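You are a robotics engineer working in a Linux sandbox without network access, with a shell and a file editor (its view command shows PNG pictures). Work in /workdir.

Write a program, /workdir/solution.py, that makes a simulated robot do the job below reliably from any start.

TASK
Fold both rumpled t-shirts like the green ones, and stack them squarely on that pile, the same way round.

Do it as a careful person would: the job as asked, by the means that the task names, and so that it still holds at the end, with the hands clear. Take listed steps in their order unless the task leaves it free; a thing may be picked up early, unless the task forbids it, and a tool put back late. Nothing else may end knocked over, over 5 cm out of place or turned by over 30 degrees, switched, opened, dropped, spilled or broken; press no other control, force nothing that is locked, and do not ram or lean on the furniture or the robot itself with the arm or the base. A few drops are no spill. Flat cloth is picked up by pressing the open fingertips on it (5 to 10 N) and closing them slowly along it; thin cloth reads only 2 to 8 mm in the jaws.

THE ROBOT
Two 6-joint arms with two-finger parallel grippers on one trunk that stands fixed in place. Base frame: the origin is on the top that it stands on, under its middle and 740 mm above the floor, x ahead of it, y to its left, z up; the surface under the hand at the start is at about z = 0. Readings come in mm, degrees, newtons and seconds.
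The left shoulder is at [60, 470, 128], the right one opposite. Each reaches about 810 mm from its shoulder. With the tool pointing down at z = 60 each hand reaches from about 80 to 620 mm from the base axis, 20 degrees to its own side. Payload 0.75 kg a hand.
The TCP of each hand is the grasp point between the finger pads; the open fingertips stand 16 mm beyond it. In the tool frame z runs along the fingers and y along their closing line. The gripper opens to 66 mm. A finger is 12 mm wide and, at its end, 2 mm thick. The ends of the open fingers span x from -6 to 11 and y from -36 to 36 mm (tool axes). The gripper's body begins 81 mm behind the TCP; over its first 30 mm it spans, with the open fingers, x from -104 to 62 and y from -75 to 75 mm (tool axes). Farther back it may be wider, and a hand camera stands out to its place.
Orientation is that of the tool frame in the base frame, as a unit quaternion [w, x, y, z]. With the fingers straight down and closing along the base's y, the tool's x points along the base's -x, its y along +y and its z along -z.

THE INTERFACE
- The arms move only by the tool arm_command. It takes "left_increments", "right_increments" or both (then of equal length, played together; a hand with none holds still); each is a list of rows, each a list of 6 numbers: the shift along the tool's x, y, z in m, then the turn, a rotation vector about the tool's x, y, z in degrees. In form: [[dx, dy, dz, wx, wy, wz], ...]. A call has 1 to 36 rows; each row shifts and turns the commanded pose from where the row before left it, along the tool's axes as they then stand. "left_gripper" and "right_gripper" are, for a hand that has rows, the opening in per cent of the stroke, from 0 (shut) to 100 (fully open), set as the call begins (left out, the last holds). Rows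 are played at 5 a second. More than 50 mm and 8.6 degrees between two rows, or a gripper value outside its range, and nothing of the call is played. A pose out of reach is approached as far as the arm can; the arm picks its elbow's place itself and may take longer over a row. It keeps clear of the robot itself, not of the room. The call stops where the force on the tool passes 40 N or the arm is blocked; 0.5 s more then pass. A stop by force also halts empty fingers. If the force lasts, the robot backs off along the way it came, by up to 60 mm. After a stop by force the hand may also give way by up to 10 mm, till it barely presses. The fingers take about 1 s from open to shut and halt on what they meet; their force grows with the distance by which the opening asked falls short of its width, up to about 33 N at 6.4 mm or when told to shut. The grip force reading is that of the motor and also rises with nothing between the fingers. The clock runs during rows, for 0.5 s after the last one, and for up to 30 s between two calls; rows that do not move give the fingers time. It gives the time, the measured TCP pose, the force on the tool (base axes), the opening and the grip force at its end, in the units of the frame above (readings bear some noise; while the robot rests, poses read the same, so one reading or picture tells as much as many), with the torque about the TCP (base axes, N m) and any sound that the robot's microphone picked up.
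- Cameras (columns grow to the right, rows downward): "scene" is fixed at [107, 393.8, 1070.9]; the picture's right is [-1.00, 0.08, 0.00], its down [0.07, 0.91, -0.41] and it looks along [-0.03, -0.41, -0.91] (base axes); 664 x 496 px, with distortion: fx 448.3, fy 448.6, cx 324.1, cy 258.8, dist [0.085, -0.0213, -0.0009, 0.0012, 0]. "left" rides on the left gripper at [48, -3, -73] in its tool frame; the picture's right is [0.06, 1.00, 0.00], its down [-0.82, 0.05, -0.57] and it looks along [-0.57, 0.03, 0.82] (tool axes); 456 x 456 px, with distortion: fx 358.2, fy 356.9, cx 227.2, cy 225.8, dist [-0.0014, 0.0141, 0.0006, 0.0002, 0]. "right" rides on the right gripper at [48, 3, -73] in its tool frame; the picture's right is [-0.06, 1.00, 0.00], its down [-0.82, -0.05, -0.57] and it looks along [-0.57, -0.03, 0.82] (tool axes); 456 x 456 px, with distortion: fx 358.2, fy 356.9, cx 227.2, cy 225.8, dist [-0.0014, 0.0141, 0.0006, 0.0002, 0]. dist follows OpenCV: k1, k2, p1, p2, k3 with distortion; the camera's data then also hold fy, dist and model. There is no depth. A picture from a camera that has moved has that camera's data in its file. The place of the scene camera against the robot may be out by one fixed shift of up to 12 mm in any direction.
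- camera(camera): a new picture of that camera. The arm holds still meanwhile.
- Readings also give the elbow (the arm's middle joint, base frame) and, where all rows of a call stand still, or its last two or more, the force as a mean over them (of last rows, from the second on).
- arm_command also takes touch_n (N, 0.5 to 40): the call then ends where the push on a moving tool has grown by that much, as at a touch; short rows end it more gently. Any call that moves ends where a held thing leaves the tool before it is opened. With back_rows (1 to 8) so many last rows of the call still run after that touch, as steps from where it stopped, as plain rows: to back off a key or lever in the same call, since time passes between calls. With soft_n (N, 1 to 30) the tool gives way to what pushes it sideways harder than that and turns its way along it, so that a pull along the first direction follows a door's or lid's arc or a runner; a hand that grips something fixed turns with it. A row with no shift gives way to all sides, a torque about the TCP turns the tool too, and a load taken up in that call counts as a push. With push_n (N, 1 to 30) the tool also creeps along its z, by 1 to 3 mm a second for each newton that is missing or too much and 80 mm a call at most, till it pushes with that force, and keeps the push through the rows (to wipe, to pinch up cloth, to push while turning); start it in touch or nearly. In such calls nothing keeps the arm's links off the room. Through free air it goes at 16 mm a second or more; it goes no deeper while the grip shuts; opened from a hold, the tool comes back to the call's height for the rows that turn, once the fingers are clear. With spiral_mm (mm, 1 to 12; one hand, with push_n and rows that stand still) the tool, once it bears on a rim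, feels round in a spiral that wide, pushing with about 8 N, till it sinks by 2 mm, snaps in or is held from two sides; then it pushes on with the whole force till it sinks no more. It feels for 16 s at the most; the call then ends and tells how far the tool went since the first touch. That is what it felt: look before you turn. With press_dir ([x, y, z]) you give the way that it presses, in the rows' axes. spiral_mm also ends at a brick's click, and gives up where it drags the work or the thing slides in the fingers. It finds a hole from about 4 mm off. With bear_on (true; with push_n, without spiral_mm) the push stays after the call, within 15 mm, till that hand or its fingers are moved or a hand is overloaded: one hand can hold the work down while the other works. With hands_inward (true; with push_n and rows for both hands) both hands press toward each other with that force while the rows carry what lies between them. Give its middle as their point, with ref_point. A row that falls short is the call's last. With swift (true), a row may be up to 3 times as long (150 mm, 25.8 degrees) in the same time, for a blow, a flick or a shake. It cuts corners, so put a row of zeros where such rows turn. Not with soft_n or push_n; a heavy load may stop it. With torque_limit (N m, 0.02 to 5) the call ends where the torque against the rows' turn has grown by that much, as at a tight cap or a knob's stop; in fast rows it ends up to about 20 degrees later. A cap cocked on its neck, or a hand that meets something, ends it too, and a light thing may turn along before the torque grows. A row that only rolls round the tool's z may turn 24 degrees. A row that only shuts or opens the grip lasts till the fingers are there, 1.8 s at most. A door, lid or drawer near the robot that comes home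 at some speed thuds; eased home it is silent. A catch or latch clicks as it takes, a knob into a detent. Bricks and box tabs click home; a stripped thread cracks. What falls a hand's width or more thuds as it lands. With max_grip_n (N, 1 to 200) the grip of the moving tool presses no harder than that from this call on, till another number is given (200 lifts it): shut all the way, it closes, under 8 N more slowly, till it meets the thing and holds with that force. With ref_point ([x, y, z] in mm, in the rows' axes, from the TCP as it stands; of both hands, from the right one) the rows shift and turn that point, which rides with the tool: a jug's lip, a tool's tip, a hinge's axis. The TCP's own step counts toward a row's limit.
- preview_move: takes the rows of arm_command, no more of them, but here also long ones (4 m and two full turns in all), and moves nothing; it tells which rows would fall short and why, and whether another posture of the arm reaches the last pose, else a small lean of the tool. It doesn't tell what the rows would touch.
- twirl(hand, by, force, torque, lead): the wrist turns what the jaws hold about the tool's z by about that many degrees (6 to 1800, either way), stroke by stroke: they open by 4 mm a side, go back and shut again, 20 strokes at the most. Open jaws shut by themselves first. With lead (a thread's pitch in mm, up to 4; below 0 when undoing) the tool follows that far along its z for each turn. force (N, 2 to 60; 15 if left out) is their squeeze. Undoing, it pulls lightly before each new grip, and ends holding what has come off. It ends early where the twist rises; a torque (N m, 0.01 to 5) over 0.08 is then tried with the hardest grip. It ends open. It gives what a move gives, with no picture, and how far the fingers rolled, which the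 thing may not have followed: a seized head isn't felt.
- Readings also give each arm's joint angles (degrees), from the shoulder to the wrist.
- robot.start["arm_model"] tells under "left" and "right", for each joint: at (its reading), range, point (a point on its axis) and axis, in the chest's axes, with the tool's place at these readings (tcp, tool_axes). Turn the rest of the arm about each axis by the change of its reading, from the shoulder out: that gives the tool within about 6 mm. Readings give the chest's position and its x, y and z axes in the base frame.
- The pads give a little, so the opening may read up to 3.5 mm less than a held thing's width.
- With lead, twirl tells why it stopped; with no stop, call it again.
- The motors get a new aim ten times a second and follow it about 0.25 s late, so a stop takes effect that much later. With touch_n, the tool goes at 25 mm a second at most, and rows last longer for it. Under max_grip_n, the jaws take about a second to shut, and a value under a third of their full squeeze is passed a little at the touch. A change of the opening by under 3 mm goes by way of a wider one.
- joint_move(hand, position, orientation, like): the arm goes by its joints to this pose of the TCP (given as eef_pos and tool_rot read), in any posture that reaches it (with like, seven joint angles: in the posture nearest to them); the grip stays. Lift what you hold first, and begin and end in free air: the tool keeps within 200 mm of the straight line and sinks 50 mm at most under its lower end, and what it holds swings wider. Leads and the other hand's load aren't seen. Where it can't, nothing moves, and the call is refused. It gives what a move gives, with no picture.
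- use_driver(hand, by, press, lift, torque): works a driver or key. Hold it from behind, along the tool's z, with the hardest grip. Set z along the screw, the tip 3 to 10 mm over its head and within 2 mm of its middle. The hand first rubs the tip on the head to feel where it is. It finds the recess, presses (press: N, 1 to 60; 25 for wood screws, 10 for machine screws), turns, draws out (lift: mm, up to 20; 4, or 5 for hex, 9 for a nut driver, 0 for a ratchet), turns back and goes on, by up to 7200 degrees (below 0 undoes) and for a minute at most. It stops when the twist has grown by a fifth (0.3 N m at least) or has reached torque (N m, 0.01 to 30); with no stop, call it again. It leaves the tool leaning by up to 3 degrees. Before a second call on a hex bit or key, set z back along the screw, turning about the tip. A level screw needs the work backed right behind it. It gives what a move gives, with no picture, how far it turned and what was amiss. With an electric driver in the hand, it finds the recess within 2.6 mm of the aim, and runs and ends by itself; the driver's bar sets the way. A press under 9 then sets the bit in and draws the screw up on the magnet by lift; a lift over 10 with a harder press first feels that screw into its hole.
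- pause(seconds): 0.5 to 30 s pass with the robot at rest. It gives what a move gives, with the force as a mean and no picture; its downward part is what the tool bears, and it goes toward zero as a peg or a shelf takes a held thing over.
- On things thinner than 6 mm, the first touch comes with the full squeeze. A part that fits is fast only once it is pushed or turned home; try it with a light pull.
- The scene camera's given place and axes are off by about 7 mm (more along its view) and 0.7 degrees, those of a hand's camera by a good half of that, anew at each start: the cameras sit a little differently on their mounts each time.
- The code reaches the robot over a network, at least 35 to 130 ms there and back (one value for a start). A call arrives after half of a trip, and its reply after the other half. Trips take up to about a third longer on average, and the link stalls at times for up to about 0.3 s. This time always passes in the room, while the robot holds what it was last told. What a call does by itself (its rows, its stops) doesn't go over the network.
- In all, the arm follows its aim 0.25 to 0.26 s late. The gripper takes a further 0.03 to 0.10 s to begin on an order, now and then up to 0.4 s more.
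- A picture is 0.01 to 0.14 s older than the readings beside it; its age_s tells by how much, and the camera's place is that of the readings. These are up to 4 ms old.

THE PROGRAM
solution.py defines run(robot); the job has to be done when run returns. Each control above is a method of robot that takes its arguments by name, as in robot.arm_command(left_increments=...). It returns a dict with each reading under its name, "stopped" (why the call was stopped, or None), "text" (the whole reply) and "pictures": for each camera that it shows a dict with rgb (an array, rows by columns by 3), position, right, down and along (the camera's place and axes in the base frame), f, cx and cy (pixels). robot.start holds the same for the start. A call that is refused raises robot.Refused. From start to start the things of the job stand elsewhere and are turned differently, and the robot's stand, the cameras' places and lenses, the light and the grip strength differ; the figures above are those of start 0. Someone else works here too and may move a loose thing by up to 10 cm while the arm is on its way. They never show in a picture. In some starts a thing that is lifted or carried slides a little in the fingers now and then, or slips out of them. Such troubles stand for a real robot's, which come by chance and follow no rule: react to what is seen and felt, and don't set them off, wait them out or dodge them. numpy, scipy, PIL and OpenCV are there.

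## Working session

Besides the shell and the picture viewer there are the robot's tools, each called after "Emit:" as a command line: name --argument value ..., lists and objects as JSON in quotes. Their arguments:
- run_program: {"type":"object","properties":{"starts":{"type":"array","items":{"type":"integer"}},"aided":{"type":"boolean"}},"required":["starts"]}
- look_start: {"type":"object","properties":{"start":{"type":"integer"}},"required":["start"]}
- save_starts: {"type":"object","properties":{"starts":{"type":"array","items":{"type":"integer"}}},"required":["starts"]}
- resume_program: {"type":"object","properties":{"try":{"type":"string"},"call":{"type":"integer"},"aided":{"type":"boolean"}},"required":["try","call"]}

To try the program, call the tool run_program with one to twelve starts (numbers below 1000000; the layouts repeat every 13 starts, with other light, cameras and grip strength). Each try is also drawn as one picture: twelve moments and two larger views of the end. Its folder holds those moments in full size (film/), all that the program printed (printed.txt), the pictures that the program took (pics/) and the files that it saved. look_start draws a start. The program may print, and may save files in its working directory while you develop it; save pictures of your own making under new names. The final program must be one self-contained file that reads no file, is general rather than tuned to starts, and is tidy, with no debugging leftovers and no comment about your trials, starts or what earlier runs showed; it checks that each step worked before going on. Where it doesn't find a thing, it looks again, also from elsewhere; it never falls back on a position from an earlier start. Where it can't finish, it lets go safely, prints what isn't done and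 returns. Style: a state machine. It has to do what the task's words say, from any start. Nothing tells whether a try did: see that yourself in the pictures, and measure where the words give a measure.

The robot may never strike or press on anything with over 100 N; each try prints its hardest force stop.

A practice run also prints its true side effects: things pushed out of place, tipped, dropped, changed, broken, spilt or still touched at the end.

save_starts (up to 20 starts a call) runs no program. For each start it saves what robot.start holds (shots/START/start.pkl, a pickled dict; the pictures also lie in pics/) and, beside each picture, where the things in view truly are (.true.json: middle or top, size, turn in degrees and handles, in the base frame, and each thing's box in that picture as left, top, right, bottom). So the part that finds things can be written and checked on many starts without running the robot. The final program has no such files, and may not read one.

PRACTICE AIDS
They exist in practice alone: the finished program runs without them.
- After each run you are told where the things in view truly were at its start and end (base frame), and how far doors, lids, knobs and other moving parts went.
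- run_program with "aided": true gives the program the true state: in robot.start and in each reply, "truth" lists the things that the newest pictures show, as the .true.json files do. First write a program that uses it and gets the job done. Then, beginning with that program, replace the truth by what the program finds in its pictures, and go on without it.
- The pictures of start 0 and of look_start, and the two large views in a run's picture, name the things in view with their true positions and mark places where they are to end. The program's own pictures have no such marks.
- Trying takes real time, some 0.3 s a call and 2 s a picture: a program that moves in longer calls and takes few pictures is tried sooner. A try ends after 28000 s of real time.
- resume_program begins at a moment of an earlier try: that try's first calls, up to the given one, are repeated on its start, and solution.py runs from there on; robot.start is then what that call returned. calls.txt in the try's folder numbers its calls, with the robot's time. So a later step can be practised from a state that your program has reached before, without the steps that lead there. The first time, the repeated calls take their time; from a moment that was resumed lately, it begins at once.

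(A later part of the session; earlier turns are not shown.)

```bash
cd /workdir; cat src/e_hands.py
```

```text
# ---------------------------------------------------------------- handling cloth

TRAVEL_HEIGHT = 125.0
PINCH_GAP, PINCH_PUSH = 34.0, 6.0


class Grip:
    """Where the open jaws come down, and the heading along which they close.

    With slant, the finger toward that heading stands higher. With follow at 1, that finger keeps its place as they close.
    """

    def __init__(self, centre, closing, gap=PINCH_GAP, slant=0.0, follow=0.0):
        self.centre, self.closing, self.gap, self.slant = np.asarray(centre, float), closing, gap, slant
        ahead, self.raised = gap / 2 * towards(slant)
        self.shift = follow * ahead * towards(closing)
        self.held = self.centre + ahead * towards(closing)


def edge_grip(edge, inward, bite, gap=PINCH_GAP, slant=0.0, follow=0.0):
    """A grip with one finger outside an edge and the other that far inside it."""
    return Grip(edge + (bite - gap / 2 * towards(slant)[0]) * inward, heading(inward), gap, slant, follow)


def arc(start, end, height):
    """Way points that turn held cloth over like a page, from one pose to another."""
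    return [start + (end - start) * share + [0, 0, height * lift, 0, 0, 0]
            for share, lift in ((0.1, 0.65), (0.45, 1), (0.8, 0.7), (1, 0.15), (1, 0))]


class Hands:
    """Looks for cloth, pinches it up, carries it and lets it go. Places are on the map unless they are poses."""

    def __init__(self, robot):
        self.arms = Arms(robot)
        self.eyes = Eyes(robot, self.arms)
        self.offset = {h: np.zeros(2) for h in HANDS}
        self.floor = {h: 0.0 for h in HANDS}
        self.tried = []

    # -------- looking

    def rest(self, hand, watched, choice=0):
        """A pose beside the work in which the arm does not hide the watched places from the scene camera."""
        arms, camera = self.arms, self.eyes.scene_camera
        rays = np.c_[watched, np.zeros(len(watched))] - camera
        rays /= np.linalg.norm(rays, axis=1)[:, None]
        ranked = []
        for inward in (0, -20, 25, 50, 70):
            bearing = -SIDE[hand] * inward
            p = pose(arms.shoulder[hand][:2] + 320 * towards(bearing), 260 if inward < 0 else 200, bearing)
            if p[1] < 500:
                balls = arms.balls(hand, p)
                gaps = np.linalg.norm(np.cross((balls[:, :3] - camera)[:, None], rays), axis=2) - balls[:, 3:]
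                ranked.append((np.mean(gaps.min(axis=0) < 15) + abs(inward) / 1000, p))
        return sorted(ranked, key=lambda r: r[0])[choice % len(ranked)][1]

    def travel(self, ways, **options):
        """Takes empty hands up from the table and through their way points, one before the other if they would meet."""
        arms = self.arms
        up = {h: arms.at_height(h, max(TRAVEL_HEIGHT, arms.aim[h][2])) for h in ways}
        plans = [{h: [up[h], up[h] if h == late else way[0], *way] for h, way in ways.items()} for late in ways]
        together = {h: [up[h], *way] for h, way in ways.items()}
        if len(ways) == 2 and arms.clearance_on(together, swing=True) < 4:
            together = max([together, *plans], key=lambda plan: arms.clearance_on(plan, swing=True))
        arms.move(together, swing=True, speed=400, swift=True, **options)

    def park(self, watched, hands=HANDS, choice=0):
        ways = {h: [self.rest(h, watched, choice)] for h in hands}
        ways = {h: way for h, way in ways.items() if norm(way[0] - self.arms.aim[h]) > 1}
        if ways:
            self.travel(ways, wait=1)
            for h in ways:
                log('   resync', h, self.arms.lag(h))
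                self.arms.resync(h)

    def view_from(self, hand, *way):
        self.travel({hand: way}, wait=2, jaws={hand: STROKE})
        return self.eyes.view(hand)

    def view_of(self, xy):
        """The view of a place on the table by the nearer hand's camera."""
        arms = self.arms
        hand = arms.nearest_hand(xy)
        bearing, radius = arms.bearing(hand, xy), np.clip(arms.radius(hand, xy) - 110, 220, 450)
        return self.view_from(hand, pose(arms.shoulder[hand][:2] + radius * towards(bearing), 270.0, bearing))

    def scene_views(self, watched):
        for choice in range(4):
            self.park(watched, choice=choice)
            yield self.eyes.view("scene")

    def hand_views(self):
        for hand, inward in itertools.product(HANDS, (85, 55, 25, 0)):
            yield self.view_of(self.arms.shoulder[hand][:2] + 380 * towards(-SIDE[hand] * inward))

    def look(self, colour, watched, z):
        """The cloth as the scene camera sees it with the arms out of the way; the hands' cameras add what it misses."""
        off_scene = self.eyes.off_scene
        best, hidden = None, 0.9
        for tries, view in enumerate(self.scene_views(watched)):
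            sight = view.sight(colour, z).main_part()
            if sight.hidden_share(off_scene) < hidden:
                best, hidden = sight, sight.hidden_share(off_scene)
            log('look', area(sight.cloth), sight.hidden_share(off_scene))
            if hidden < 0.12 + 0.06 * tries:
                break
        if best is None:
            best = max((view.sight(colour, z).main_part() for view in self.hand_views()), key=lambda s: area(s.cloth))
            if area(best.cloth) < 8000:
                raise Setback("a shirt is not to be seen")
            return best
        cut_off = MAP_XY[best.cloth & off_scene]
        if len(cut_off) > 40:
            spot = cut_off.mean(axis=0)
            near = self.view_of(spot).sight(colour, z)
            shift, agreement = match(near, best, spot, np.zeros(2), 50.0, 130.0)
            log('patched', spot, shift, agreement)
            best = best.patched(off_scene, near, shift).main_part()
        return best

    def locate(self, hand, sight, colour, z):
        """Finds, with the hand's camera, how far its readings lie from the map here."""
        tips = self.arms.tips(hand)[:2]
        guess, doubt = self.eyes.offset(hand, tips)
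        offset, agreement = match(self.eyes.view(hand).sight(colour, z), sight, tips, guess, doubt + 6)
        log('match', hand, tips, 'guess', guess, 'got', offset, agreement)
        if agreement > 0.88 and norm(offset - guess) < 3 * doubt + 15:
            self.eyes.learn(hand, tips, offset, 5.0)
            return offset
        return guess

    # -------- taking hold

    def holds(self, hand):
        return self.arms.jaws[hand] == 0 and 0.8 < self.arms.opening(hand) < 25

    def held_at(self, hand):
        return self.arms.tips(hand)[:2] - self.offset[hand]

    def postures(self, grips, care, level=0.0, **limits):
        """The poses for these grips, and their cost."""
        arms = self.arms
        return arms.best_postures({h: arms.postures(h, self.eyes.for_arm(h, g.centre), level, g.closing, care, g.slant, **limits)
                                   for h, g in grips.items()})

    def press(self, ways, push, **options):
        """A move in which the hands also creep along their fingers till they push with this force."""
        arms = self.arms
        arms.move(ways, push_n=push, **options)
        for h in ways:
            fingers = arms.axes(h)[:, 2]
            crept = np.r_[fingers * (fingers @ (arms.tips(h) - arms.sent[h][:3]) + 1.5), 0, 0, 0]
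            arms.sent[h], arms.aim[h] = arms.sent[h] + crept, arms.aim[h] + crept

    def touch_down(self, grips, sight, colour, care=1.0, level=0.0, thickness=4.0, hover=32.0, push=PINCH_PUSH, **limits):
        """Sets the open fingertips on the cloth at each grip, led by the hands' cameras."""
        arms = self.arms
        self.tried += [grip.centre for grip in grips.values()]
        poses, _ = self.postures(grips, care, level, **limits)
        if not poses:
            raise Setback("the hands cannot get at the cloth")
        log('pinch', {h: np.round(p).tolist() for h, p in poses.items()}, arms.clearance(poses))
        ways = {}
        for h, p in poses.items():
            heights = level + hover + grips[h].raised + np.array([45, 15, 0])
            ways[h] = [pose(p, z, *p[3:]) for z in (max(TRAVEL_HEIGHT, heights[0]), *heights)]
        self.travel(ways, jaws={h: g.gap for h, g in grips.items()})
        if self.eyes.view("scene").sight(colour, level + thickness).has_moved_since(sight):
            raise Missed("the shirt has been moved")
        for h, grip in grips.items():
            self.offset[h] = self.locate(h, sight, colour, level + thickness)
            step = grip.centre - self.held_at(h)
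            low = level + max(thickness - grip.raised, grip.raised) + 8
            ways[h] = [arms.shifted(h, step, down) + np.r_[0, 0, 0, arms.lag(h)[3:]] for down in (-5, low - arms.tips(h)[2])]
        arms.move(ways, speed=120)
        misses = {h: g.centre - self.held_at(h) for h, g in grips.items()}
        self.press({h: arms.shifted(h, np.clip(miss, -6, 6)) for h, miss in misses.items()}, push, wait=3 + int(thickness / 4))
        too_light = {h: arms.aim[h] for h in grips if arms.push(h) < 0.6 * push}
        if too_light and thickness < 20:
            self.press(too_light, push, wait=2)
        for h in grips: log('contact', h, 'miss', grips[h].centre - self.held_at(h), 'z', arms.tips(h)[2] - grips[h].raised, 'F', arms.push(h))
        if P.get('peek'): peek(self, *grips)

    def pinch(self, grips, sight, colour, rock=0.0, **how):
        """Presses the open fingertips on the cloth at each grip and closes them along it."""
        arms = self.arms
        self.touch_down(grips, sight, colour, **how)
        ease = {h: np.clip((arms.push(h) - 14) / 3, -1.5, 3.5) for h in grips}
        closed = {h: arms.shifted(h, g.shift, ease[h], rock * towards(g.closing)) for h, g in grips.items()}
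        try:
            arms.move(closed, speed=30, wait=3, jaws=dict.fromkeys(grips, 0.0))
        except Blocked:
            # Cloth that bunches under the fingertips can stop them; a little higher they shut.
            arms.move({h: p + [0, 0, 2, 0, 0, 0] for h, p in closed.items()}, speed=30, wait=4, jaws=dict.fromkeys(grips, 0.0))
        for h in grips:
            self.floor[h] = arms.tips(h)[2]
            log('pinched', h, 'miss', grips[h].held - self.held_at(h), arms.tips(h)[2], arms.opening(h))
        if P.get('peek'): peek(self, *grips)
        if not all(self.holds(h) for h in grips):
            self.let_go({h: -2 * g.shift for h, g in grips.items()})
            raise Missed("a hand caught no cloth")

    # -------- carrying and letting go

    def carry(self, ways, holding=None, **options):
        """A move after which the hands must still hold their cloth."""
        self.arms.move(ways, **options)
        for hand in ways if holding is None else holding:
            if not self.holds(hand):
                raise Setback(f"the cloth slipped from the {hand} hand")

    def trace(self, ways, holding=None, **options):
        """Goes through the way points one by one, each time making up for the lag of the soft joints."""
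        arms = self.arms
        for points in zip(*ways.values()):
            lags = {h: arms.lag(h) if arms.tips(h)[2] > self.floor[h] + 3 else pose((0, 0), 10, 0) for h in ways}
            self.carry({h: p + lags[h] for h, p in zip(ways, points)}, holding, **options)
            log('   traced', {h: (p - arms.measured(h)).round().astype(int).tolist() for h, p in zip(ways, points)})
            if P.get('peek', 0) > 1: peek(self, 'scene')

    def let_go(self, wipes, gap=22.0, rise=0.0):
        """Opens the jaws and draws each hand off low in its direction, which brushes the pinched edge flat."""
        arms = self.arms
        ways = {h: [arms.measured(h) + np.r_[share * wipe, (0.3 + 0.7 * share) * rise, 0, 0, 0] for share in (0.5, 1)]
                for h, wipe in wipes.items()}
        arms.move({h: arms.shifted(h, z=0.3 * rise) for h in wipes}, jaws=dict.fromkeys(wipes, gap))
        if any(wipe.any() for wipe in wipes.values()):
            self.trace(ways, [], speed=120)
        arms.move({h: arms.shifted(h, 0.2 * wipe, 75) for h, wipe in wipes.items()})

    def set_down(self, place):
        """Lowers what the hands still hold onto the table near this place, and opens them."""
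        arms = self.arms
        holding = [h for h in HANDS if self.holds(h)]
        if any(arms.tips(h)[2] > 50 for h in holding):
            self.park([place], [h for h in HANDS if h not in holding])
            step = place - np.mean([arms.aim[h][:2] for h in holding], axis=0)
            step -= np.clip(step, -60, 60)
            rise = max(0.0, 320 - arms.aim[holding[0]][2]) if norm(step) > 120 else 0.0
            arms.move({h: [arms.shifted(h, 0.1 * step, 0.7 * rise), arms.shifted(h, step, rise),
                           arms.shifted(h, step, 50 - arms.aim[h][2]) * [1, 1, 1, 1, 0.4, 0]] for h in holding})
        self.let_go({h: np.zeros(2) for h in HANDS}, gap=45.0)
```

```bash
cd /workdir; sed -n 1,420p src/f_job.py
```

```text
# ---------------------------------------------------------------- the job
# The shirts are laid out and folded on the free table between the trunk, the pile and the table's front edge.

MIDDLE = -58.0
NEAR_LIMIT, FAR_LIMIT, BEYOND_EDGE = 116.0, 460.0, 545.0
WORK_AREA = np.array([[60, 190], [500, 190], [500, -330], [60, -330]], float)
HANGING_PLACE, STRIP_PLACE = np.array([290.0, -70.0]), np.array([228.0, -115.0])
BOARD_X, BOARD_HEADING, STRIP_HEADING = 222.0, 85.0, 15.0
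MOST_LAYS, MOST_SETBACKS, MOST_REFOLDS = 24, 16, 2


class Shirt:
    def __init__(self, colour, cloth):
        self.colour = colour
        self.last_seen = MAP_XY[cloth][::97]
        self.frame = self.lower_edges = None
        self.sides_folded = self.lays = self.opened = self.spreads = self.refolds = self.pulls = 0


class Job:
    """The state machine: each state does one step and returns the next state."""

    def __init__(self, robot):
        self.robot = robot
        self.hands = Hands(robot)
        self.arms, self.eyes = self.hands.arms, self.hands.eyes
        self.waiting, self.stacked, self.faults = [], [], []
        self.shirt = self.sight = self.pile = self.pile_seen = None
        self.setbacks = []

    # -------- looking

    def look(self, shirt, z=4.0):
        self.sight = self.hands.look(shirt.colour, shirt.last_seen, z)
        shirt.last_seen = MAP_XY[self.sight.cloth][::97]
        return self.sight

    def view_pile(self, colour, z):
        """A view from above of the pile, whose top has this colour."""
        hand = self.pile.hand if self.pile else self.arms.nearest_hand(self.pile_seen)
        for _ in range(3):
            view = self.hands.view_from(hand, self.arms.tipped(hand, self.pile_seen - [45.0, 0.0], 300.0, 0.0, (-15.0, 0.0)))
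            cloth = view.sight(colour, z).main_part().cloth
            if area(cloth) < 2000:
                raise Setback("the top of the pile is not what it should be")
            centre = MAP_XY[cloth].mean(axis=0)
            if not 18 < norm(centre - self.pile_seen) < 140:
                break
            self.pile_seen = centre
        return view

    def survey(self):
        self.waiting = []
        for view in itertools.chain(self.hands.scene_views(evenly(WORK_AREA, 60.0)), self.hands.hand_views()):
            for colour in find_colours(view):
                if all(abs(wrap(heading(colour) - heading(s.colour))) > 25 for s in self.waiting):
                    self.waiting.append(Shirt(colour, view.sight(colour, 20.0).main_part().cloth))
            green = view.sight(GREEN, 30.0).main_part().cloth
            if area(green) > 2000:
                self.pile_seen = MAP_XY[green].mean(axis=0)
            if len(self.waiting) >= 2 and self.pile_seen is not None:
                self.waiting = sorted(self.waiting[:2], key=lambda s: s.last_seen[:, 0].mean())
                return self.measure_pile
        raise Missed("the two shirts and the pile are not all to be seen")

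    def measure_pile(self):
        """Sees the pile from above, feels its height, and places it exactly by a close look at its print."""
        arms, hand = self.arms, self.arms.nearest_hand(self.pile_seen)
        scene, above = self.eyes.view("scene"), self.view_pile(GREEN, 35.0)
        self.hands.travel({hand: [pose(self.pile_seen, 80.0, 0.0)]})
        for _ in range(8):
            top = arms.tips(hand)[2]
            self.hands.press({hand: arms.aim[hand]}, PINCH_PUSH, wait=5)
            if top - arms.tips(hand)[2] < 4:
                break
        top = arms.tips(hand)[2]
        chest = near = above.print_centre(GREEN, top)
        for _ in range(2):
            if near is not None:
                arms.move({hand: [arms.at_height(hand, top + 50), pose(near - [25.0, 0.0], top + 50, 0.0)]})
                near = self.eyes.view(hand).print_centre(GREEN, top)
        if near is None:
            raise Missed("the print on the pile is not to be seen")
        on_map = scene.print_centre(GREEN, top)
        if on_map is not None and norm(near - on_map) < 45:
            self.eyes.learn(hand, near, near - on_map, 4.0)
        cloth = above.sight(GREEN, top - 12).main_part().cloth
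        block = min((Block(cloth, angle) for angle in (0, 90, 180, 270)), key=lambda b: b.frame.local(chest)[0])
        self.pile = arms.obstacle = Pile(hand, block, near - chest, top)
        log('pile', self.pile.frame().origin, block.frame.angle, block.size, 'top', top, 'off', near - chest, 'near', near, 'map', on_map, block.frame.local(chest))
        return self.next_shirt

    def pile_on_map(self):
        return np.array([self.eyes.for_map(self.pile.hand, corner) for corner in self.pile.corners()])

    def next_shirt(self):
        if not self.waiting or len(self.stacked) >= LIMIT:
            return self.finish
        self.shirt = self.waiting.pop(0)
        return self.make_room

    def make_room(self):
        """Draws a shirt that waits its turn out of the work area."""
        for shirt in self.waiting:
            sight = self.look(shirt, 15.0)
            intruding = MAP_XY[sight.cloth & filled([WORK_AREA])]
            if len(intruding) * CELL ** 2 > 600 and shirt.pulls < 3:
                centre = MAP_XY[sight.cloth].mean(axis=0)
                hand = self.arms.nearest_hand(centre)
                self.hands.pinch({hand: Grip(centre, 0.0, 55.0)}, sight, shirt.colour, care=0.0, thickness=25.0, hover=80.0)
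                goal = np.array([360.0, np.clip(centre[1] + SIDE[hand] * (np.ptp(intruding[:, 1]) + 40), -510, 510)])
                way = [pose(goal, z, self.arms.aim[hand][3]) for z in (55.0, 35.0)]
                self.hands.carry({hand: [self.arms.at_height(hand, 55.0), *way]})
                self.hands.let_go({hand: np.zeros(2)}, gap=55.0)
                shirt.last_seen = shirt.last_seen + goal - centre
                shirt.pulls += 1
                return self.make_room
        return self.assess

    # -------- spreading a shirt out

    def assess(self):
        """Sees how open the shirt lies, and picks the step that brings it nearer to lying flat and face down."""
        shirt, sight = self.shirt, self.look(self.shirt)
        if shirt.lays >= MOST_LAYS:
            self.faults.append("a shirt would not lie flat")
            return self.finish
        if area(sight.cloth) < 0.42 * area(filled([PATTERN])) or area(sight.cloth & filled([self.pile_on_map()])) > 3000:
            return self.unfurl
        shirt.frame, overlap = fit_open(sight)
        local = shirt.frame.local(MAP_XY[sight.cloth])
        collar = min(reach(local, 0, side * NECK[1]) - reach(local, 0, side * SHOULDER[1]) for side in (1, -1))
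        widths = [reach(local, 1, along) - reach(local, 1, along, -1) for along in (30, 120, 200)]
        lengths = [reach(local, 0, side * NECK[1]) - reach(local, 0, side * SHOULDER[1], -1) for side in (1, -1)]
        sleeves = [np.max(side * local[:, 1]) - HEM[1] for side in (1, -1)]
        log('open?', overlap, shirt.frame.origin, shirt.frame.angle, 'print', area(sight.printed), 'collar', collar, 'widths', np.array(widths), 'lengths', np.array(lengths), 'sleeves', np.array(sleeves))
        if overlap < 0.8 or collar < 15:
            return self.open_out
        if sight.face_up or abs(wrap(shirt.frame.angle - BOARD_HEADING)) > 15 or not shirt.spreads:
            return self.spread
        if min(widths) < 2 * HEM[1] - 28 or min(lengths) < NECK[0] - 36 or min(sleeves) < 22 - 8 * shirt.spreads:
            return self.open_out
        shirt.sides_folded = shirt.spreads = 0
        return self.fold_side

    def fresh(self, xy):
        """Whether a grip at this place has failed less than twice since the shirt was last laid down."""
        return sum(norm(xy - tried) < 35 for tried in self.hands.tried) < 2

    def take_by_tip(self):
        arms, hands = self.arms, self.hands
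        options = []
        for tip, inward, share in corners_of(self.sight) + [(deepest(self.sight.cloth), towards(0), 1.0)]:
            hand = arms.nearest_hand(tip)
            grip = {hand: Grip(tip + 12 * inward, heading(inward) + 90, 44.0)}
            cramped = sum(max(0, by) for by in (240 - arms.radius(hand, tip), abs(tip[1]) - 530, 170 - norm(tip), 4 * (tip[0] - FAR_LIMIT)))
            options.append((share + hands.postures(grip, 0.2)[1] / 10000 + cramped / 200 - self.fresh(tip), hand, grip))
        _, hand, grip = min(options, key=lambda o: o[0])
        hands.pinch(grip, self.sight, self.shirt.colour, care=0.2, thickness=6.0, hover=55.0)
        return hand

    def take_off_pile(self):
        hand, level = self.pile.hand, self.pile.top
        sight = self.look(self.shirt, level + 20)
        grip = {hand: Grip(deepest(sight.cloth & filled([self.pile_on_map()])), 0.0)}
        self.hands.pinch(grip, sight, self.shirt.colour, care=0.0, level=level, thickness=20.0, hover=80.0, push=4.0)
        self.hands.carry({hand: self.arms.at_height(hand, level + 380)})
        return hand

    def unfurl(self):
        """Hangs the shirt from a tip, takes what hung lowest with the other hand, and lays it out between both."""
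        arms, hands, colour = self.arms, self.hands, self.shirt.colour
        self.shirt.opened = self.shirt.spreads = 0
        on_pile = area(self.sight.cloth & filled([self.pile_on_map()])) > 0.4 * area(self.sight.cloth)
        hand = self.take_off_pile() if on_pile else self.take_by_tip()
        for turn in range(3):
            other = OTHER[hand]
            self.trail(hand)
            sight = self.eyes.view("scene").sight(colour, 4.0).main_part()
            holder = self.eyes.for_map(hand, arms.tips(hand))
            tips = [c for c in corners_of(sight) if SIDE[hand] * (holder[1] - c[0][1]) > 100]
            if not tips:
                raise Setback("the shirt's far tip is not to be seen")
            tip, inward, _ = max(tips, key=lambda c: norm(c[0] - holder))
            hands.pinch({other: Grip(tip + 14 * inward, heading(inward) + 90, 44.0)}, sight, colour, care=0.2)
            span = norm(arms.tips("left") - arms.tips("right"))
            log('span', span)
            if span > 385 - 60 * turn or turn == 2:
                break
            hands.let_go({hand: np.zeros(2)}, gap=55.0)
            hand = other
        turn = 90 - heading(arms.tips("left") - arms.tips("right"))
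        self.lay({h: arms.aim[h][3] + turn for h in HANDS}, span - 10, 300.0, 175.0, MIDDLE + 25, {h: np.zeros(2) for h in HANDS})
        return self.assess

    def trail(self, hand):
        """Lifts the shirt clear of the table and draws it out along it, so that its lowest tip lies farthest off."""
        arms, other = self.arms, OTHER[hand]
        high, low = {"left": ((300, -160), (145, 220)), "right": ((200, 100), (335, -285))}[hand]
        twist = arms.aim[hand][3] - arms.bearing(hand, arms.aim[hand])
        away = self.hands.rest(other, evenly(WORK_AREA, 60.0))
        way = [arms.at_height(hand, max(260.0, arms.aim[hand][2])), pose(high, 500.0, arms.bearing(hand, high) + twist, 70.0)]
        self.hands.carry({hand: way, other: [away, away]}, [hand], swing=True, speed=330, swift=True, wait=1)
        self.hands.carry({hand: pose(low, 120.0, arms.bearing(hand, low) + twist)}, wait=2)

    def laid_down(self, where):
        self.shirt.last_seen = evenly(where, 50.0)
        self.shirt.lays += 1
        self.hands.tried.clear()

    def lay(self, yaws, span, height, end, middle, wipes):
        """Stretches the shirt between the hands and draws it back over the table's edge, till they are at x = end."""
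        arms, hands = self.arms, self.hands

        def abreast(x, y, z, width, lean=20.0):
            poses = {}
            for h in HANDS:
                xy = self.eyes.for_arm(h, self.eyes.on_map((x, y)) + (0, SIDE[h] * width / 2))
                poses[h] = pose(xy, z, np.clip(yaws[h], arms.bearing(h, xy) - 160, arms.bearing(h, xy) + 160), lean)
            return poses

        def through(*stations):
            return {h: [station[h] for station in stations] for h in HANDS}

        centre = (arms.aim["left"][:2] + arms.aim["right"][:2]) / 2
        hands.carry(through({h: arms.at_height(h, max(110.0, arms.aim[h][2])) for h in HANDS},
                            abreast(max(centre[0], 300.0), MIDDLE - 20, height, span - 25)))
        hands.carry({h: arms.shifted(h, (0, SIDE[h] * 35)) for h in HANDS}, touch_n=7, speed=25)
        width = norm(self.eyes.for_map("left", arms.tips("left")) - self.eyes.for_map("right", arms.tips("right"))) - 4
        log('stretched', span, width)
        middle = min(middle, self.pile.corners()[:, 1].min() - 45 - width / 2)
        hands.carry(through(abreast(BEYOND_EDGE, MIDDLE, height - 50, width), abreast(BEYOND_EDGE - 10, MIDDLE, 110.0, width),
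                            abreast(end + 60, middle, 35.0, width, 12.0), abreast(end, middle, 12.0, width, 12.0)))
        hands.let_go(wipes)
        self.laid_down(WORK_AREA)

    def best_hold(self, points, face_up):
        """For two points of the edge, each with the direction into the cloth: the grips and the points by hand, or None.

        Which hand takes which point decides whether the shirt is turned over; face_up tells how it should come to lie.
        """
        choices = []
        for pair in (points, points[::-1]):
            grips = {h: Grip(xy + 16 * inward, heading(inward) + 90) for h, (xy, inward) in zip(HANDS, pair)}
            line = pair[0][0] - pair[1][0]
            cost = self.hands.postures(grips, 0.7)[1] + 0.5 * wrap(heading(line) - 90) ** 2
            turns_over = (self.shirt.last_seen.mean(axis=0) - pair[0][0]) @ across(line) > 0
            if cost < 8500:
                choices.append((cost + 3000 * ((self.sight.face_up != turns_over) != face_up), grips, pair))
        return min(choices, key=lambda c: c[0])[1:] if choices else None

    def hold_and_lay(self, grips, pair, inward_heading, span, height, end):
        self.hands.pinch(grips, self.sight, self.shirt.colour, care=0.7)
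        line = self.arms.tips("left")[:2] - self.arms.tips("right")[:2]
        yaws = {}
        for h, (_, inward) in zip(HANDS, pair):
            relative = wrap(heading(inward) - heading(-SIDE[h] * line))
            wanted = -SIDE[h] * 90 + np.sign(relative) * (90 - inward_heading)
            yaws[h] = self.arms.aim[h][3] + wrap(wanted - heading(inward))
        self.lay(yaws, span, height, end, MIDDLE, {h: -22 * towards(-SIDE[h] * inward_heading) for h in HANDS})

    def open_out(self):
        """Lays a doubled shirt out again, by its hem if both corners show, or else by what brings them to light."""
        lie = find_lies(self.sight)[0]
        corners = [c for c in corners_of(self.sight) if self.fresh(c[0])]
        self.shirt.opened += 1

        def showing(point):
            near = [c for c in corners if norm(c[0] - lie.place(point)) < 50]
            return min(near, key=lambda c: norm(c[0] - lie.place(point)) + 150 * c[2])[:2] if near else None

        hems, cuffs = [showing(p) for p in both_sides(HEM)], [showing(p) for p in both_sides(CUFF_TOP)]
        log('lie', lie.score, 'hems', [h and h[0].tolist() for h in hems], [h and h[0].tolist() for h in cuffs])
        holds = [(hems, 45, 2 * HEM[1] - 45, 410.0, NEAR_LIMIT), (cuffs, 70, 2 * CUFF_TOP[1] - 70, 340.0, 150.0),
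                 ([hems[0], cuffs[0]], 45, 270.0, 400.0, 130.0), ([hems[1], cuffs[1]], 45, 270.0, 400.0, 130.0)]
        for points, *how in holds if lie.score > 0.65 and self.shirt.opened <= 4 else ():
            if all(points) and norm(points[0][0] - points[1][0]) > 110:
                hold = self.best_hold(points, face_up=points is not hems)
                if hold:
                    self.hold_and_lay(*hold, *how)
                    return self.assess
        return self.unfurl

    def spread(self):
        """Takes the open shirt by its shoulders and drapes it, face down, along the table beside the pile."""
        arms, hands, frame = self.arms, self.hands, self.shirt.frame
        local = frame.local(MAP_XY[self.sight.cloth])
        face = -1 if self.sight.face_up else 1
        hold = np.clip(min(side * reach(local, 1, SHOULDER[0] - 24, side) for side in (1, -1)) - 14, 118, 130)
        drop = np.interp(hold, (NECK[1], SHOULDER[1], CUFF_TOP[1]), (NECK[0], SHOULDER[0], CUFF_TOP[0])) - 27
        collar = min(self.pile_on_map()[:, 1].min() - 20, WORK_AREA[:, 1].max() + 20)
        board = Frame((self.eyes.on_map((BOARD_X, 0.0))[0], collar - NECK[0]), BOARD_HEADING)

        def stations(yaws, width, *rows):
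            ways = {h: [] for h in HANDS}
            for (centre, z, angle), h in itertools.product(rows, HANDS):
                xy = self.eyes.for_arm(h, centre + SIDE[h] * width / 2 * towards(angle))
                # Low down, a hand that reaches over the pile stands upright to keep off it.
                lean = np.interp(z, (60, 250), (0, 32)) if h == self.pile.hand and xy[0] > centre[0] else 27 + 5 * SIDE[h]
                ways[h].append(pose(xy, hands.floor[h] + z, yaws[h] + angle, lean))
            return ways

        def drape(yaws, angle):
            path = ((40, drop - 70), (drop - 55, 130), (drop - 14, 55), (drop, 10))
            return stations(yaws, 2 * hold - 4, *[(board.place((along, 0)), z, angle) for along, z in path])

        choices = []
        for side in (1, -1):
            asides = {h: side * SIDE[h] * hold for h in HANDS}
            grips = {h: edge_grip(frame.place((reach(local, 0, v), v)), -frame.ahead, 27.0, slant=3.0) for h, v in asides.items()}
            line, new_line = 90 + wrap(frame.angle + side * 90 - 90), board.angle + side * face * 90
            poses, cost = hands.postures(grips, 1.5)
            if poses and abs(line - 90) <= 110:
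                yaws = {h: p[3] - line - wrap(p[3] - line, 180.0) for h, p in poses.items()}
                if arms.can_follow(drape(yaws, new_line)):
                    choices.append((cost, grips, yaws, line, new_line))
        if not choices:
            return self.open_out
        _, grips, yaws, line, new_line = min(choices, key=lambda c: c[0])
        log('spread hold', hold, line, new_line, board.origin)
        hands.pinch(grips, self.sight, self.shirt.colour, care=1.5)
        hands.carry(stations(yaws, 2 * hold - 22, (frame.place((drop - 70, 0)), 130, line),
                             (self.eyes.on_map(HANGING_PLACE), drop + 60, (line + new_line) / 2),
                             (board.place((60, -25)), drop + 50, new_line)))
        hands.trace(stations(yaws, 2 * hold - 4, (board.place((-30, -5)), drop + 25, new_line)), wait=2)
        hands.trace(drape(yaws, new_line), speed=200)
        hands.let_go({h: 32 * board.ahead for h in HANDS})
        self.laid_down(board.place(PATTERN))
        self.shirt.spreads += 1
        return self.assess

    # -------- folding

    def fold_side(self):
        """Takes a cuff and the corner of the hem below it, and turns that side over onto the back."""
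        arms, hands, shirt = self.arms, self.hands, self.shirt
        side = (-1, 1)[shirt.sides_folded]
        shirt.frame = frame = side_frame(self.look(shirt), shirt.frame, side)
        log('frame', frame.origin, frame.angle)
        local = frame.local(MAP_XY[self.sight.cloth])
        crease = self.pile.block.size[1] / 2 - 1
        if shirt.sides_folded:
            first_crease = [-reach(local, 1, along, -1) for along in (40, 120, 200, 290)]
            log('other side', np.array(first_crease))
            if max(abs(c - crease) for c in first_crease) > 35:
                raise Setback("the first side did not stay folded")
            crease += np.clip(crease - np.mean(first_crease), -6, 8)
        inward = -side * frame.aside
        grips = {h: edge_grip(frame.place((along, reach(local, 1, along, side))), inward, 30.0, gap=36.0, slant=3.0, follow=1.2)
                 for h, along in zip(HANDS, (CUFF_TOP[0] - 18, 22.0))}
        hands.pinch(grips, self.sight, shirt.colour, care=2.0)
        ways = {}
        for h, grip in grips.items():
            at_cuff = h == "left"
            flap = side * frame.local(grip.held)[1] - crease - (0 if at_cuff else 4)
            height = hands.floor[h] + 15 + 5 * shirt.sides_folded * at_cuff
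            end = arms.tipped(h, grip.held + 2 * flap * inward + hands.offset[h], height, arms.aim[h][3], arms.tilt(h) - 25 * inward)
            ways[h] = arc(arms.measured(h), end, 0.62 * flap + 18)
        hands.trace(ways, speed=160)
        hands.let_go({h: 30 * inward for h in HANDS})
        shirt.sides_folded += 1
        return self.fold_side if shirt.sides_folded < 2 else self.swing_strip

    def find_strip(self):
        """The frame of the shirt if it lies as a straight strip, or else None."""
        strip = Block(self.look(self.shirt, 8.0).cloth, self.shirt.frame.angle)
        log('strip', strip.frame.origin, strip.frame.angle, strip.size, strip.sticks_out, strip.full, np.array([[reach(strip.frame.local(MAP_XY[self.sight.cloth]), 1, u, s) for u in (-160, -80, 0, 80, 140)] for s in (1, -1)]))
        sized = np.abs(strip.size - (NAPE[0], self.pile.block.size[1])).max() < 30
        return strip.frame if sized and strip.sticks_out < 30 and strip.full > 0.9 else None

    def swing_strip(self):
        """Slides the strip round under the open fingertips, to where both hands get at its shoulders."""
        arms, hands = self.arms, self.hands
        frame = self.find_strip()
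        if frame is None:
            return self.assess
        spots = {h: (SIDE[h] * 135.0, 0.0) for h in HANDS}
        hands.touch_down({h: Grip(frame.place(spots[h]), frame.angle + 90, STROKE) for h in HANDS}, self.sight, self.shirt.colour,
                         thickness=12.0, hover=45.0, push=3.0)
        place, turn = self.eyes.on_map(STRIP_PLACE), wrap(STRIP_HEADING - frame.angle)
        ways = {h: [] for h in HANDS}
        for share, h in itertools.product((0.1, 0.4, 0.7, 1), HANDS):
            goal = Frame(frame.origin + share * (place - frame.origin), frame.angle + share * turn)
            ways[h].append(arms.shifted(h, goal.place(1.04 * np.array(spots[h])) - frame.place(spots[h])) + [0, 0, 0, share * turn, 0, 0])
        hands.press(ways, 3.0, speed=80)
        arms.move({h: arms.shifted(h, z=70) for h in HANDS})
        self.shirt.frame = Frame(place, STRIP_HEADING)
        return self.fold_in_half

    def fold_in_half(self):
        """Takes the strip by its shoulders, draws it away from the trunk, and turns its upper half over onto the lower."""
        arms, hands = self.arms, self.hands
        frame = self.find_strip()
        if frame is None:
            return self.assess

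        def hem_of(points):
            return np.median([reach(points, 0, aside, -1) for aside in (-50, 0, 50)])

        local = frame.local(MAP_XY[self.sight.cloth])
        hem, neck = hem_of(local), local[:, 0].max()
        sides = np.array([reach(local, 1, hem + 45, SIDE[h]) for h in HANDS])
        grips = {}
        for h in HANDS:
            aside = reach(local, 1, neck - 70, SIDE[h]) - SIDE[h] * 20
            grips[h] = edge_grip(frame.place((reach(local, 0, aside), aside)), -frame.ahead, 33.0, gap=42.0, slant=3.0, follow=1.0)
        hands.pinch(grips, self.sight, self.shirt.colour, care=3.0, thickness=8.0, push=5.0, twists=(-130, 130))
        start = {h: arms.measured(h) for h in HANDS}
        hands.carry({h: [arms.shifted(h, along * frame.ahead - 2 * SIDE[h] * frame.aside, up) for along, up in ((25, 35), (125, 115))]
                     for h in HANDS}, speed=150)
        towed = self.eyes.view("scene").sight(self.shirt.colour, 8.0).cloth & morph(self.sight.cloth, cv2.MORPH_DILATE, 40)
        local = frame.local(MAP_XY[towed])
        drawn = hem_of(local) - hem
        log('drawn', drawn)
        drift = np.array([reach(local, 1, hem + drawn + 45, SIDE[h]) for h in HANDS]) - sides
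        sides += drift.mean() if np.ptp(drift) < 10 else 0.0
        drawn = np.clip(drawn, 125, 185)
        self.shirt.lower_edges = {h: frame.place((hem + drawn + 45, aside)) for h, aside in zip(HANDS, sides)}
```

```bash
cd /workdir; sed -n 421,900p src/f_job.py; cat src/dbg.py; cat tools/mk.sh
```

```text
        overlap = np.clip(2 * self.pile.block.size[0] + 30 - (neck - hem), 14, 20)
        ways = {}
        for h, grip in grips.items():
            along, aside = frame.local(grip.held)
            end = frame.place((drawn + hem - overlap + neck - along, sides.mean() + aside - SIDE[h])) + hands.offset[h]
            end = arms.tipped(h, end, hands.floor[h] + 20, arms.aim[h][3], arms.tilt(h) + 12 * frame.ahead)
            ways[h] = arc(start[h] + np.r_[drawn * frame.ahead, 0, 0, 0, 0], end, 130.0)[1:]
        log('half', hem, neck, overlap, 'drawn', drawn, sides, {h: frame.local(g.held).round().tolist() for h, g in grips.items()})
        hands.trace(ways, speed=170)
        hands.let_go({h: -40 * frame.ahead for h in HANDS})
        self.shirt.frame = Frame(frame.origin, frame.angle + 180)
        return self.aim_at_pile

    # -------- stacking

    def flaw(self, packet, sight, leeway=0.0):
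        """What keeps this folded shirt from being like those on the pile, or None."""
        if np.abs(packet.size - self.pile.block.size - (2, 4)).max() > 21:
            return "is not the size of the green ones"
        if packet.sticks_out > 17 or packet.full < 0.945:
            return "is not folded square"
        if area(sight.printed) < 2500 or abs(packet.frame.local(MAP_XY[sight.printed].mean(axis=0))[1]) > 22 + leeway:
            return "does not show its front in the middle"
        return None

    def refold(self):
        """Whether the shirt may be folded once more."""
        self.shirt.refolds += 1
        return self.shirt.refolds <= MOST_REFOLDS

    def over_pile(self, hand, xy, height, yaw, tilt):
        """The pose at this place of the next shirt on the pile. At full stretch the far arm cannot tip its hand sideways."""
        pile = self.pile
        p = self.arms.tipped(hand, pile.block.frame.place(xy) + pile.offsets[hand], pile.top + height, yaw, tilt)
        return p if hand == pile.hand else pose(p, *p[2:5])

    def aim_at_pile(self):
        """Holds each hand over its corner of the pile, to see what its readings are out by where it will let the shirt go."""
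        pile = self.pile
        above = self.view_pile(pile.top_colour, pile.top).sight(pile.top_colour, pile.top - 12).main_part()
        log('pile again', Block(above.cloth, pile.block.frame.angle).frame.origin - pile.top_block.frame.origin, Block(above.cloth, pile.block.frame.angle).size)
        pile.follow(Block(above.cloth, pile.block.frame.angle))
        for hand in (pile.hand, OTHER[pile.hand]):
            corner = (pile.block.size / 2 + (-12, 6)) * (1, -SIDE[hand])
            for _ in range(2):
                p = self.over_pile(hand, corner, 40.0, wrap(pile.block.frame.angle + 180), (0.0, 0.0))
                near = self.hands.view_from(hand, p + [0, 0, 55, 0, 0, 0], p).sight(pile.top_colour, pile.rim)
                offset, agreement = match(near, above, self.arms.tips(hand)[:2], pile.offsets[hand], 35.0)
                log('aim', hand, pile.offsets[hand], offset, agreement, self.arms.measured(hand))
                if agreement > 0.88:
                    change, pile.offsets[hand] = norm(offset - pile.offsets[hand]), offset
                    if change < 25:
                        break
        return self.stack

    def stack(self):
        """Takes the folded shirt by both sides near its open end, and drapes it onto the pile from the far edge."""
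        arms, hands, pile = self.arms, self.hands, self.pile
        packet = Block(self.look(self.shirt, 12.0).cloth, self.shirt.frame.angle)
        flaw = self.flaw(packet, self.sight, leeway=10.0)
        log('packet', packet.frame.origin, packet.frame.angle, packet.size, packet.sticks_out, packet.full, flaw)
        if flaw and (self.refold() or packet.size.max() > 260):
            return self.unfurl
        frame, goal = packet.frame, pile.block.frame
        local = frame.local(MAP_XY[self.sight.cloth])
        along = packet.size[0] / 2 - 55
        grips, bites = {}, {}
        for h in HANDS:
            edge, inward = frame.place((along, reach(local, 1, along, -SIDE[h]))), SIDE[h] * frame.aside
            # The jaws have to get round the lower half too, whose edge may lie hidden under the upper one.
            bites[h] = np.clip(31 + (self.shirt.lower_edges[h] - edge) @ inward, 34, 46)
            grips[h] = edge_grip(edge, inward, bites[h], gap=bites[h] + 12, slant=620 / (bites[h] + 12), follow=0.7)
        log('bites', bites)
        hands.pinch(grips, self.sight, self.shirt.colour, rock=9.0, care=10.0, thickness=12.0, hover=45.0, push=5.0, twists=(-70, 115))
        turn, drop = wrap(goal.angle - frame.angle), along + packet.size[0] / 2
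        grasps = {h: (arms.aim[h][3] + turn, turned(arms.tilt(h), turn)) for h in HANDS}

        def stations(*rows):
            return {h: [self.over_pile(h, frame.local(grips[h].held) - (6 + back * drop, 2 * SIDE[h]), 21 + up * drop, *grasps[h])
                        for back, up in rows] for h in HANDS}

        hands.carry({h: [arms.shifted(h, -0.1 * drop * frame.ahead, 0.5 * drop),
                         arms.shifted(h, -0.6 * drop * frame.ahead, pile.top + drop + 65)] for h in HANDS}, speed=150)
        hands.trace(stations((0.35, 1.35)), speed=170)
        if P.get('peek'): peek(self, 'scene')
        hands.trace(stations((0.75, 1.15)), speed=120, wait=1)
        hands.trace(stations((0.62, 0.7), (0.3, 0.45), (0.05, 0.2), (0, 0.05), (0, 0)), speed=120)
        if P.get('peek'): peek(self, 'scene')
        for hand, rise in ((OTHER[pile.hand], 16.0), (pile.hand, 6.0)):
            hands.let_go({hand: -(bites[hand] + 2) * SIDE[hand] * goal.aside}, gap=26.0, rise=rise)
        self.laid_down(self.pile_on_map())
        return self.check_stack

    def check_stack(self):
        pile, colour = self.pile, self.shirt.colour
        self.hands.park(self.shirt.last_seen, [OTHER[pile.hand]])
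        height = pile.top + pile.SHIRT_HEIGHT
        sight = self.view_pile(colour, height).sight(colour, height - 12).main_part()
        block = Block(sight.cloth, pile.block.frame.angle)
        edges = np.percentile(pile.block.frame.local(outline(sight.cloth)), (4, 96), axis=0)
        flaw = self.flaw(block, sight)
        if np.abs(np.abs(edges) - pile.block.size / 2 - 1).max() > 21 or abs(wrap(block.frame.angle - pile.block.frame.angle)) > 9:
            flaw = "does not lie squarely on the pile"
        log('stacked', pile.block.frame.local(block.frame.origin), wrap(block.frame.angle - pile.block.frame.angle), block.size, block.sticks_out, block.full, np.abs(edges) - pile.block.size / 2, flaw)
        if flaw and self.refold():
            return self.assess
        if flaw:
            self.faults.append(f"a stacked shirt {flaw}")
        pile.add(colour, block)
        self.stacked.append(self.shirt)
        return self.next_shirt

    # -------- setbacks and the end

    def after_setback(self, state, why):
        log('SETBACK', repr(why))
        self.setbacks.append((state, why))
        return self.recover if len(self.setbacks) <= MOST_SETBACKS + 2 else None

    def recover(self):
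        """Puts down what the hands hold, and goes back to the step that can mend things."""
        state, why = next(s for s in reversed(self.setbacks) if s[0] != self.recover)
        if P.get('peeks'): peek(self, 'scene')
        self.hands.set_down(HANGING_PLACE)
        if len(self.setbacks) >= MOST_SETBACKS or state == self.finish:
            self.faults.append(str(why))
            return self.finish
        if state in (self.survey, self.measure_pile):
            return self.survey
        if state == self.make_room:
            return state
        checks_first = state in (self.swing_strip, self.fold_in_half, self.aim_at_pile, self.stack, self.check_stack)
        may_repeat = checks_first or (state == self.fold_side and isinstance(why, Missed))
        return state if may_repeat and [s for s, _ in self.setbacks[-4:]].count(state) < 4 else self.assess

    def finish(self):
        self.hands.park(evenly(self.pile_on_map() if self.pile else WORK_AREA, 30.0))
        if P.get('peeks'): peek(self, 'scene')
        return None

    def report(self):
        if len(self.stacked) < 2:
            print(f"Not done: only {len(self.stacked)} of the 2 shirts folded and stacked.")
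        for fault in self.faults:
            print(f"Not done: {fault}.")


def run(robot):
    robot = Spy(robot)
    if RESUME:
        job, state = RESUME(robot) if callable(RESUME) else restore(robot, RESUME)
    else:
        job = Job(robot)
        state = job.survey
    while state:
        log('STATE', state.__name__)
        dump(job, state)
        P['peek'] = P.get('peeks', {}).get(state.__name__, 0)
        try:
            state = state()
        except (Setback, robot.Refused) as why:
            state = job.after_setback(state, why)
        if (robot.last['clock'] > MAXCLOCK or state and state.__name__ in P.get('stop', ())) and state and state not in (job.finish, job.recover, job.check_stack):
            state = job.finish
    job.report()

import os, time, pickle, json
START = int(os.getcwd().split('start')[-1].split('_')[0]) if 'start' in os.getcwd() else -1
_T0 = time.time()
def log(*a):
    with open('log.txt', 'a') as f:
        print(f'[{time.time()-_T0:5.0f}]', *[np.round(x, 1).tolist() if isinstance(x, np.ndarray) else (round(float(x), 2) if isinstance(x, (float, np.floating)) else x) for x in a], file=f)
class Spy:
    def __init__(s, r):
        s._r = r; s.start = r.start; s.Refused = r.Refused; s.n = 0; s.truth = r.start.get('truth'); s.last = r.start
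        os.makedirs('rec', exist_ok=True)
        pickle.dump(r.start, open('rec/000_start.pkl', 'wb'))
    def th(s, name):
        for t in s.truth or []:
            if t['name'].startswith(name): return t
    def __getattr__(s, name):
        def f(**kw):
            r = getattr(s._r, name)(**kw); s.n += 1; s.last = {**s.last, **r}
            if r.get('truth'): s.truth = r['truth']
            if name == 'camera':
                pickle.dump(s.last, open(f"rec/{s.n:03d}_{kw['camera']}.pkl", 'wb'))
                log(f"   #{s.n} pic {kw['camera']}")
            else:
                o = {k: v for k, v in kw.items() if 'incr' not in k}
                for h in HANDS:
                    if h + '_increments' in kw:
                        log(f"   #{s.n} t={r['clock']:.1f} {h[0]} n={len(kw[h+'_increments'])} p={r[h+'_eef_pos']} F={r[h+'_contact_force']} o={r[h+'_opening']} ff={r[h+'_finger_force']}", ' '.join(f'{k}={v if not isinstance(v,float) else round(v)}' for k, v in o.items()), ('STOP ' + r['stopped'][:110]) if r['stopped'] else '')
                ex = [l for l in r['text'].split('\n') if not l.startswith(('left_', 'right_', 'chest', 'clock', 'left joints', 'right joints', 'stopped'))]
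                if ex: log('      text:', ' | '.join(ex)[:300])
            return r
        return f
def guard(f):
    def g(robot):
        import traceback
        try: f(robot)
        except Exception: log('CRASH', traceback.format_exc()); print('CRASH', traceback.format_exc()[-200:])
    return g

P = {}
RESUME = None
class _Pk(pickle.Pickler):
    def persistent_id(s, o):
        if isinstance(o, Spy): return 'robot'
        if isinstance(o, type) and globals().get(o.__name__) is o and o.__name__ != 'Rotation': return o.__name__
def dump(job, state):
    import gzip
    with gzip.open(f'rec/state_{job.robot.n:03d}.gz', 'wb', 1) as f: _Pk(f, 4).dump((job, state.__name__, job.robot.n))
def restore(robot, path):
    import gzip
    class U(pickle.Unpickler):
        def persistent_load(s, k): return robot if k == 'robot' else globals()[k]
    job, name, robot.n = U(gzip.open(path, 'rb')).load()
    robot.last = {**job.arms.reading, **robot.last}
    return job, getattr(job, P.get('state', name))
def peek(job, *cams):
    for c in cams or ('scene', 'left', 'right'): job.eyes.robot.camera(camera=c)
_move = Arms.move
def _logged(s, ways, **k):
    c = s.clearance_on({h: np.atleast_2d(w).astype(float) for h, w in ways.items()}, k.get('swing', False))
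    if c < 0: log('   TIGHT', c)
    r = _move(s, ways, **k)
    with open('lags.txt', 'a') as f:
        for h in ways: print(json.dumps([s.robot.n, h, s.sent[h].round(2).tolist(), s.measured(h).round(2).tolist(), list(s.reading[h + '_joint angles']), 'push_n' in k]), file=f)
    return r
Arms.move = _logged
cd /workdir; cat src/a_head.py src/b_arms.py src/c_vision.py src/d_shape.py src/dbg.py src/e_hands.py src/f_job.py > solution.py; echo "$1" >> solution.py; echo 'run=guard(run)' >> solution.py
```

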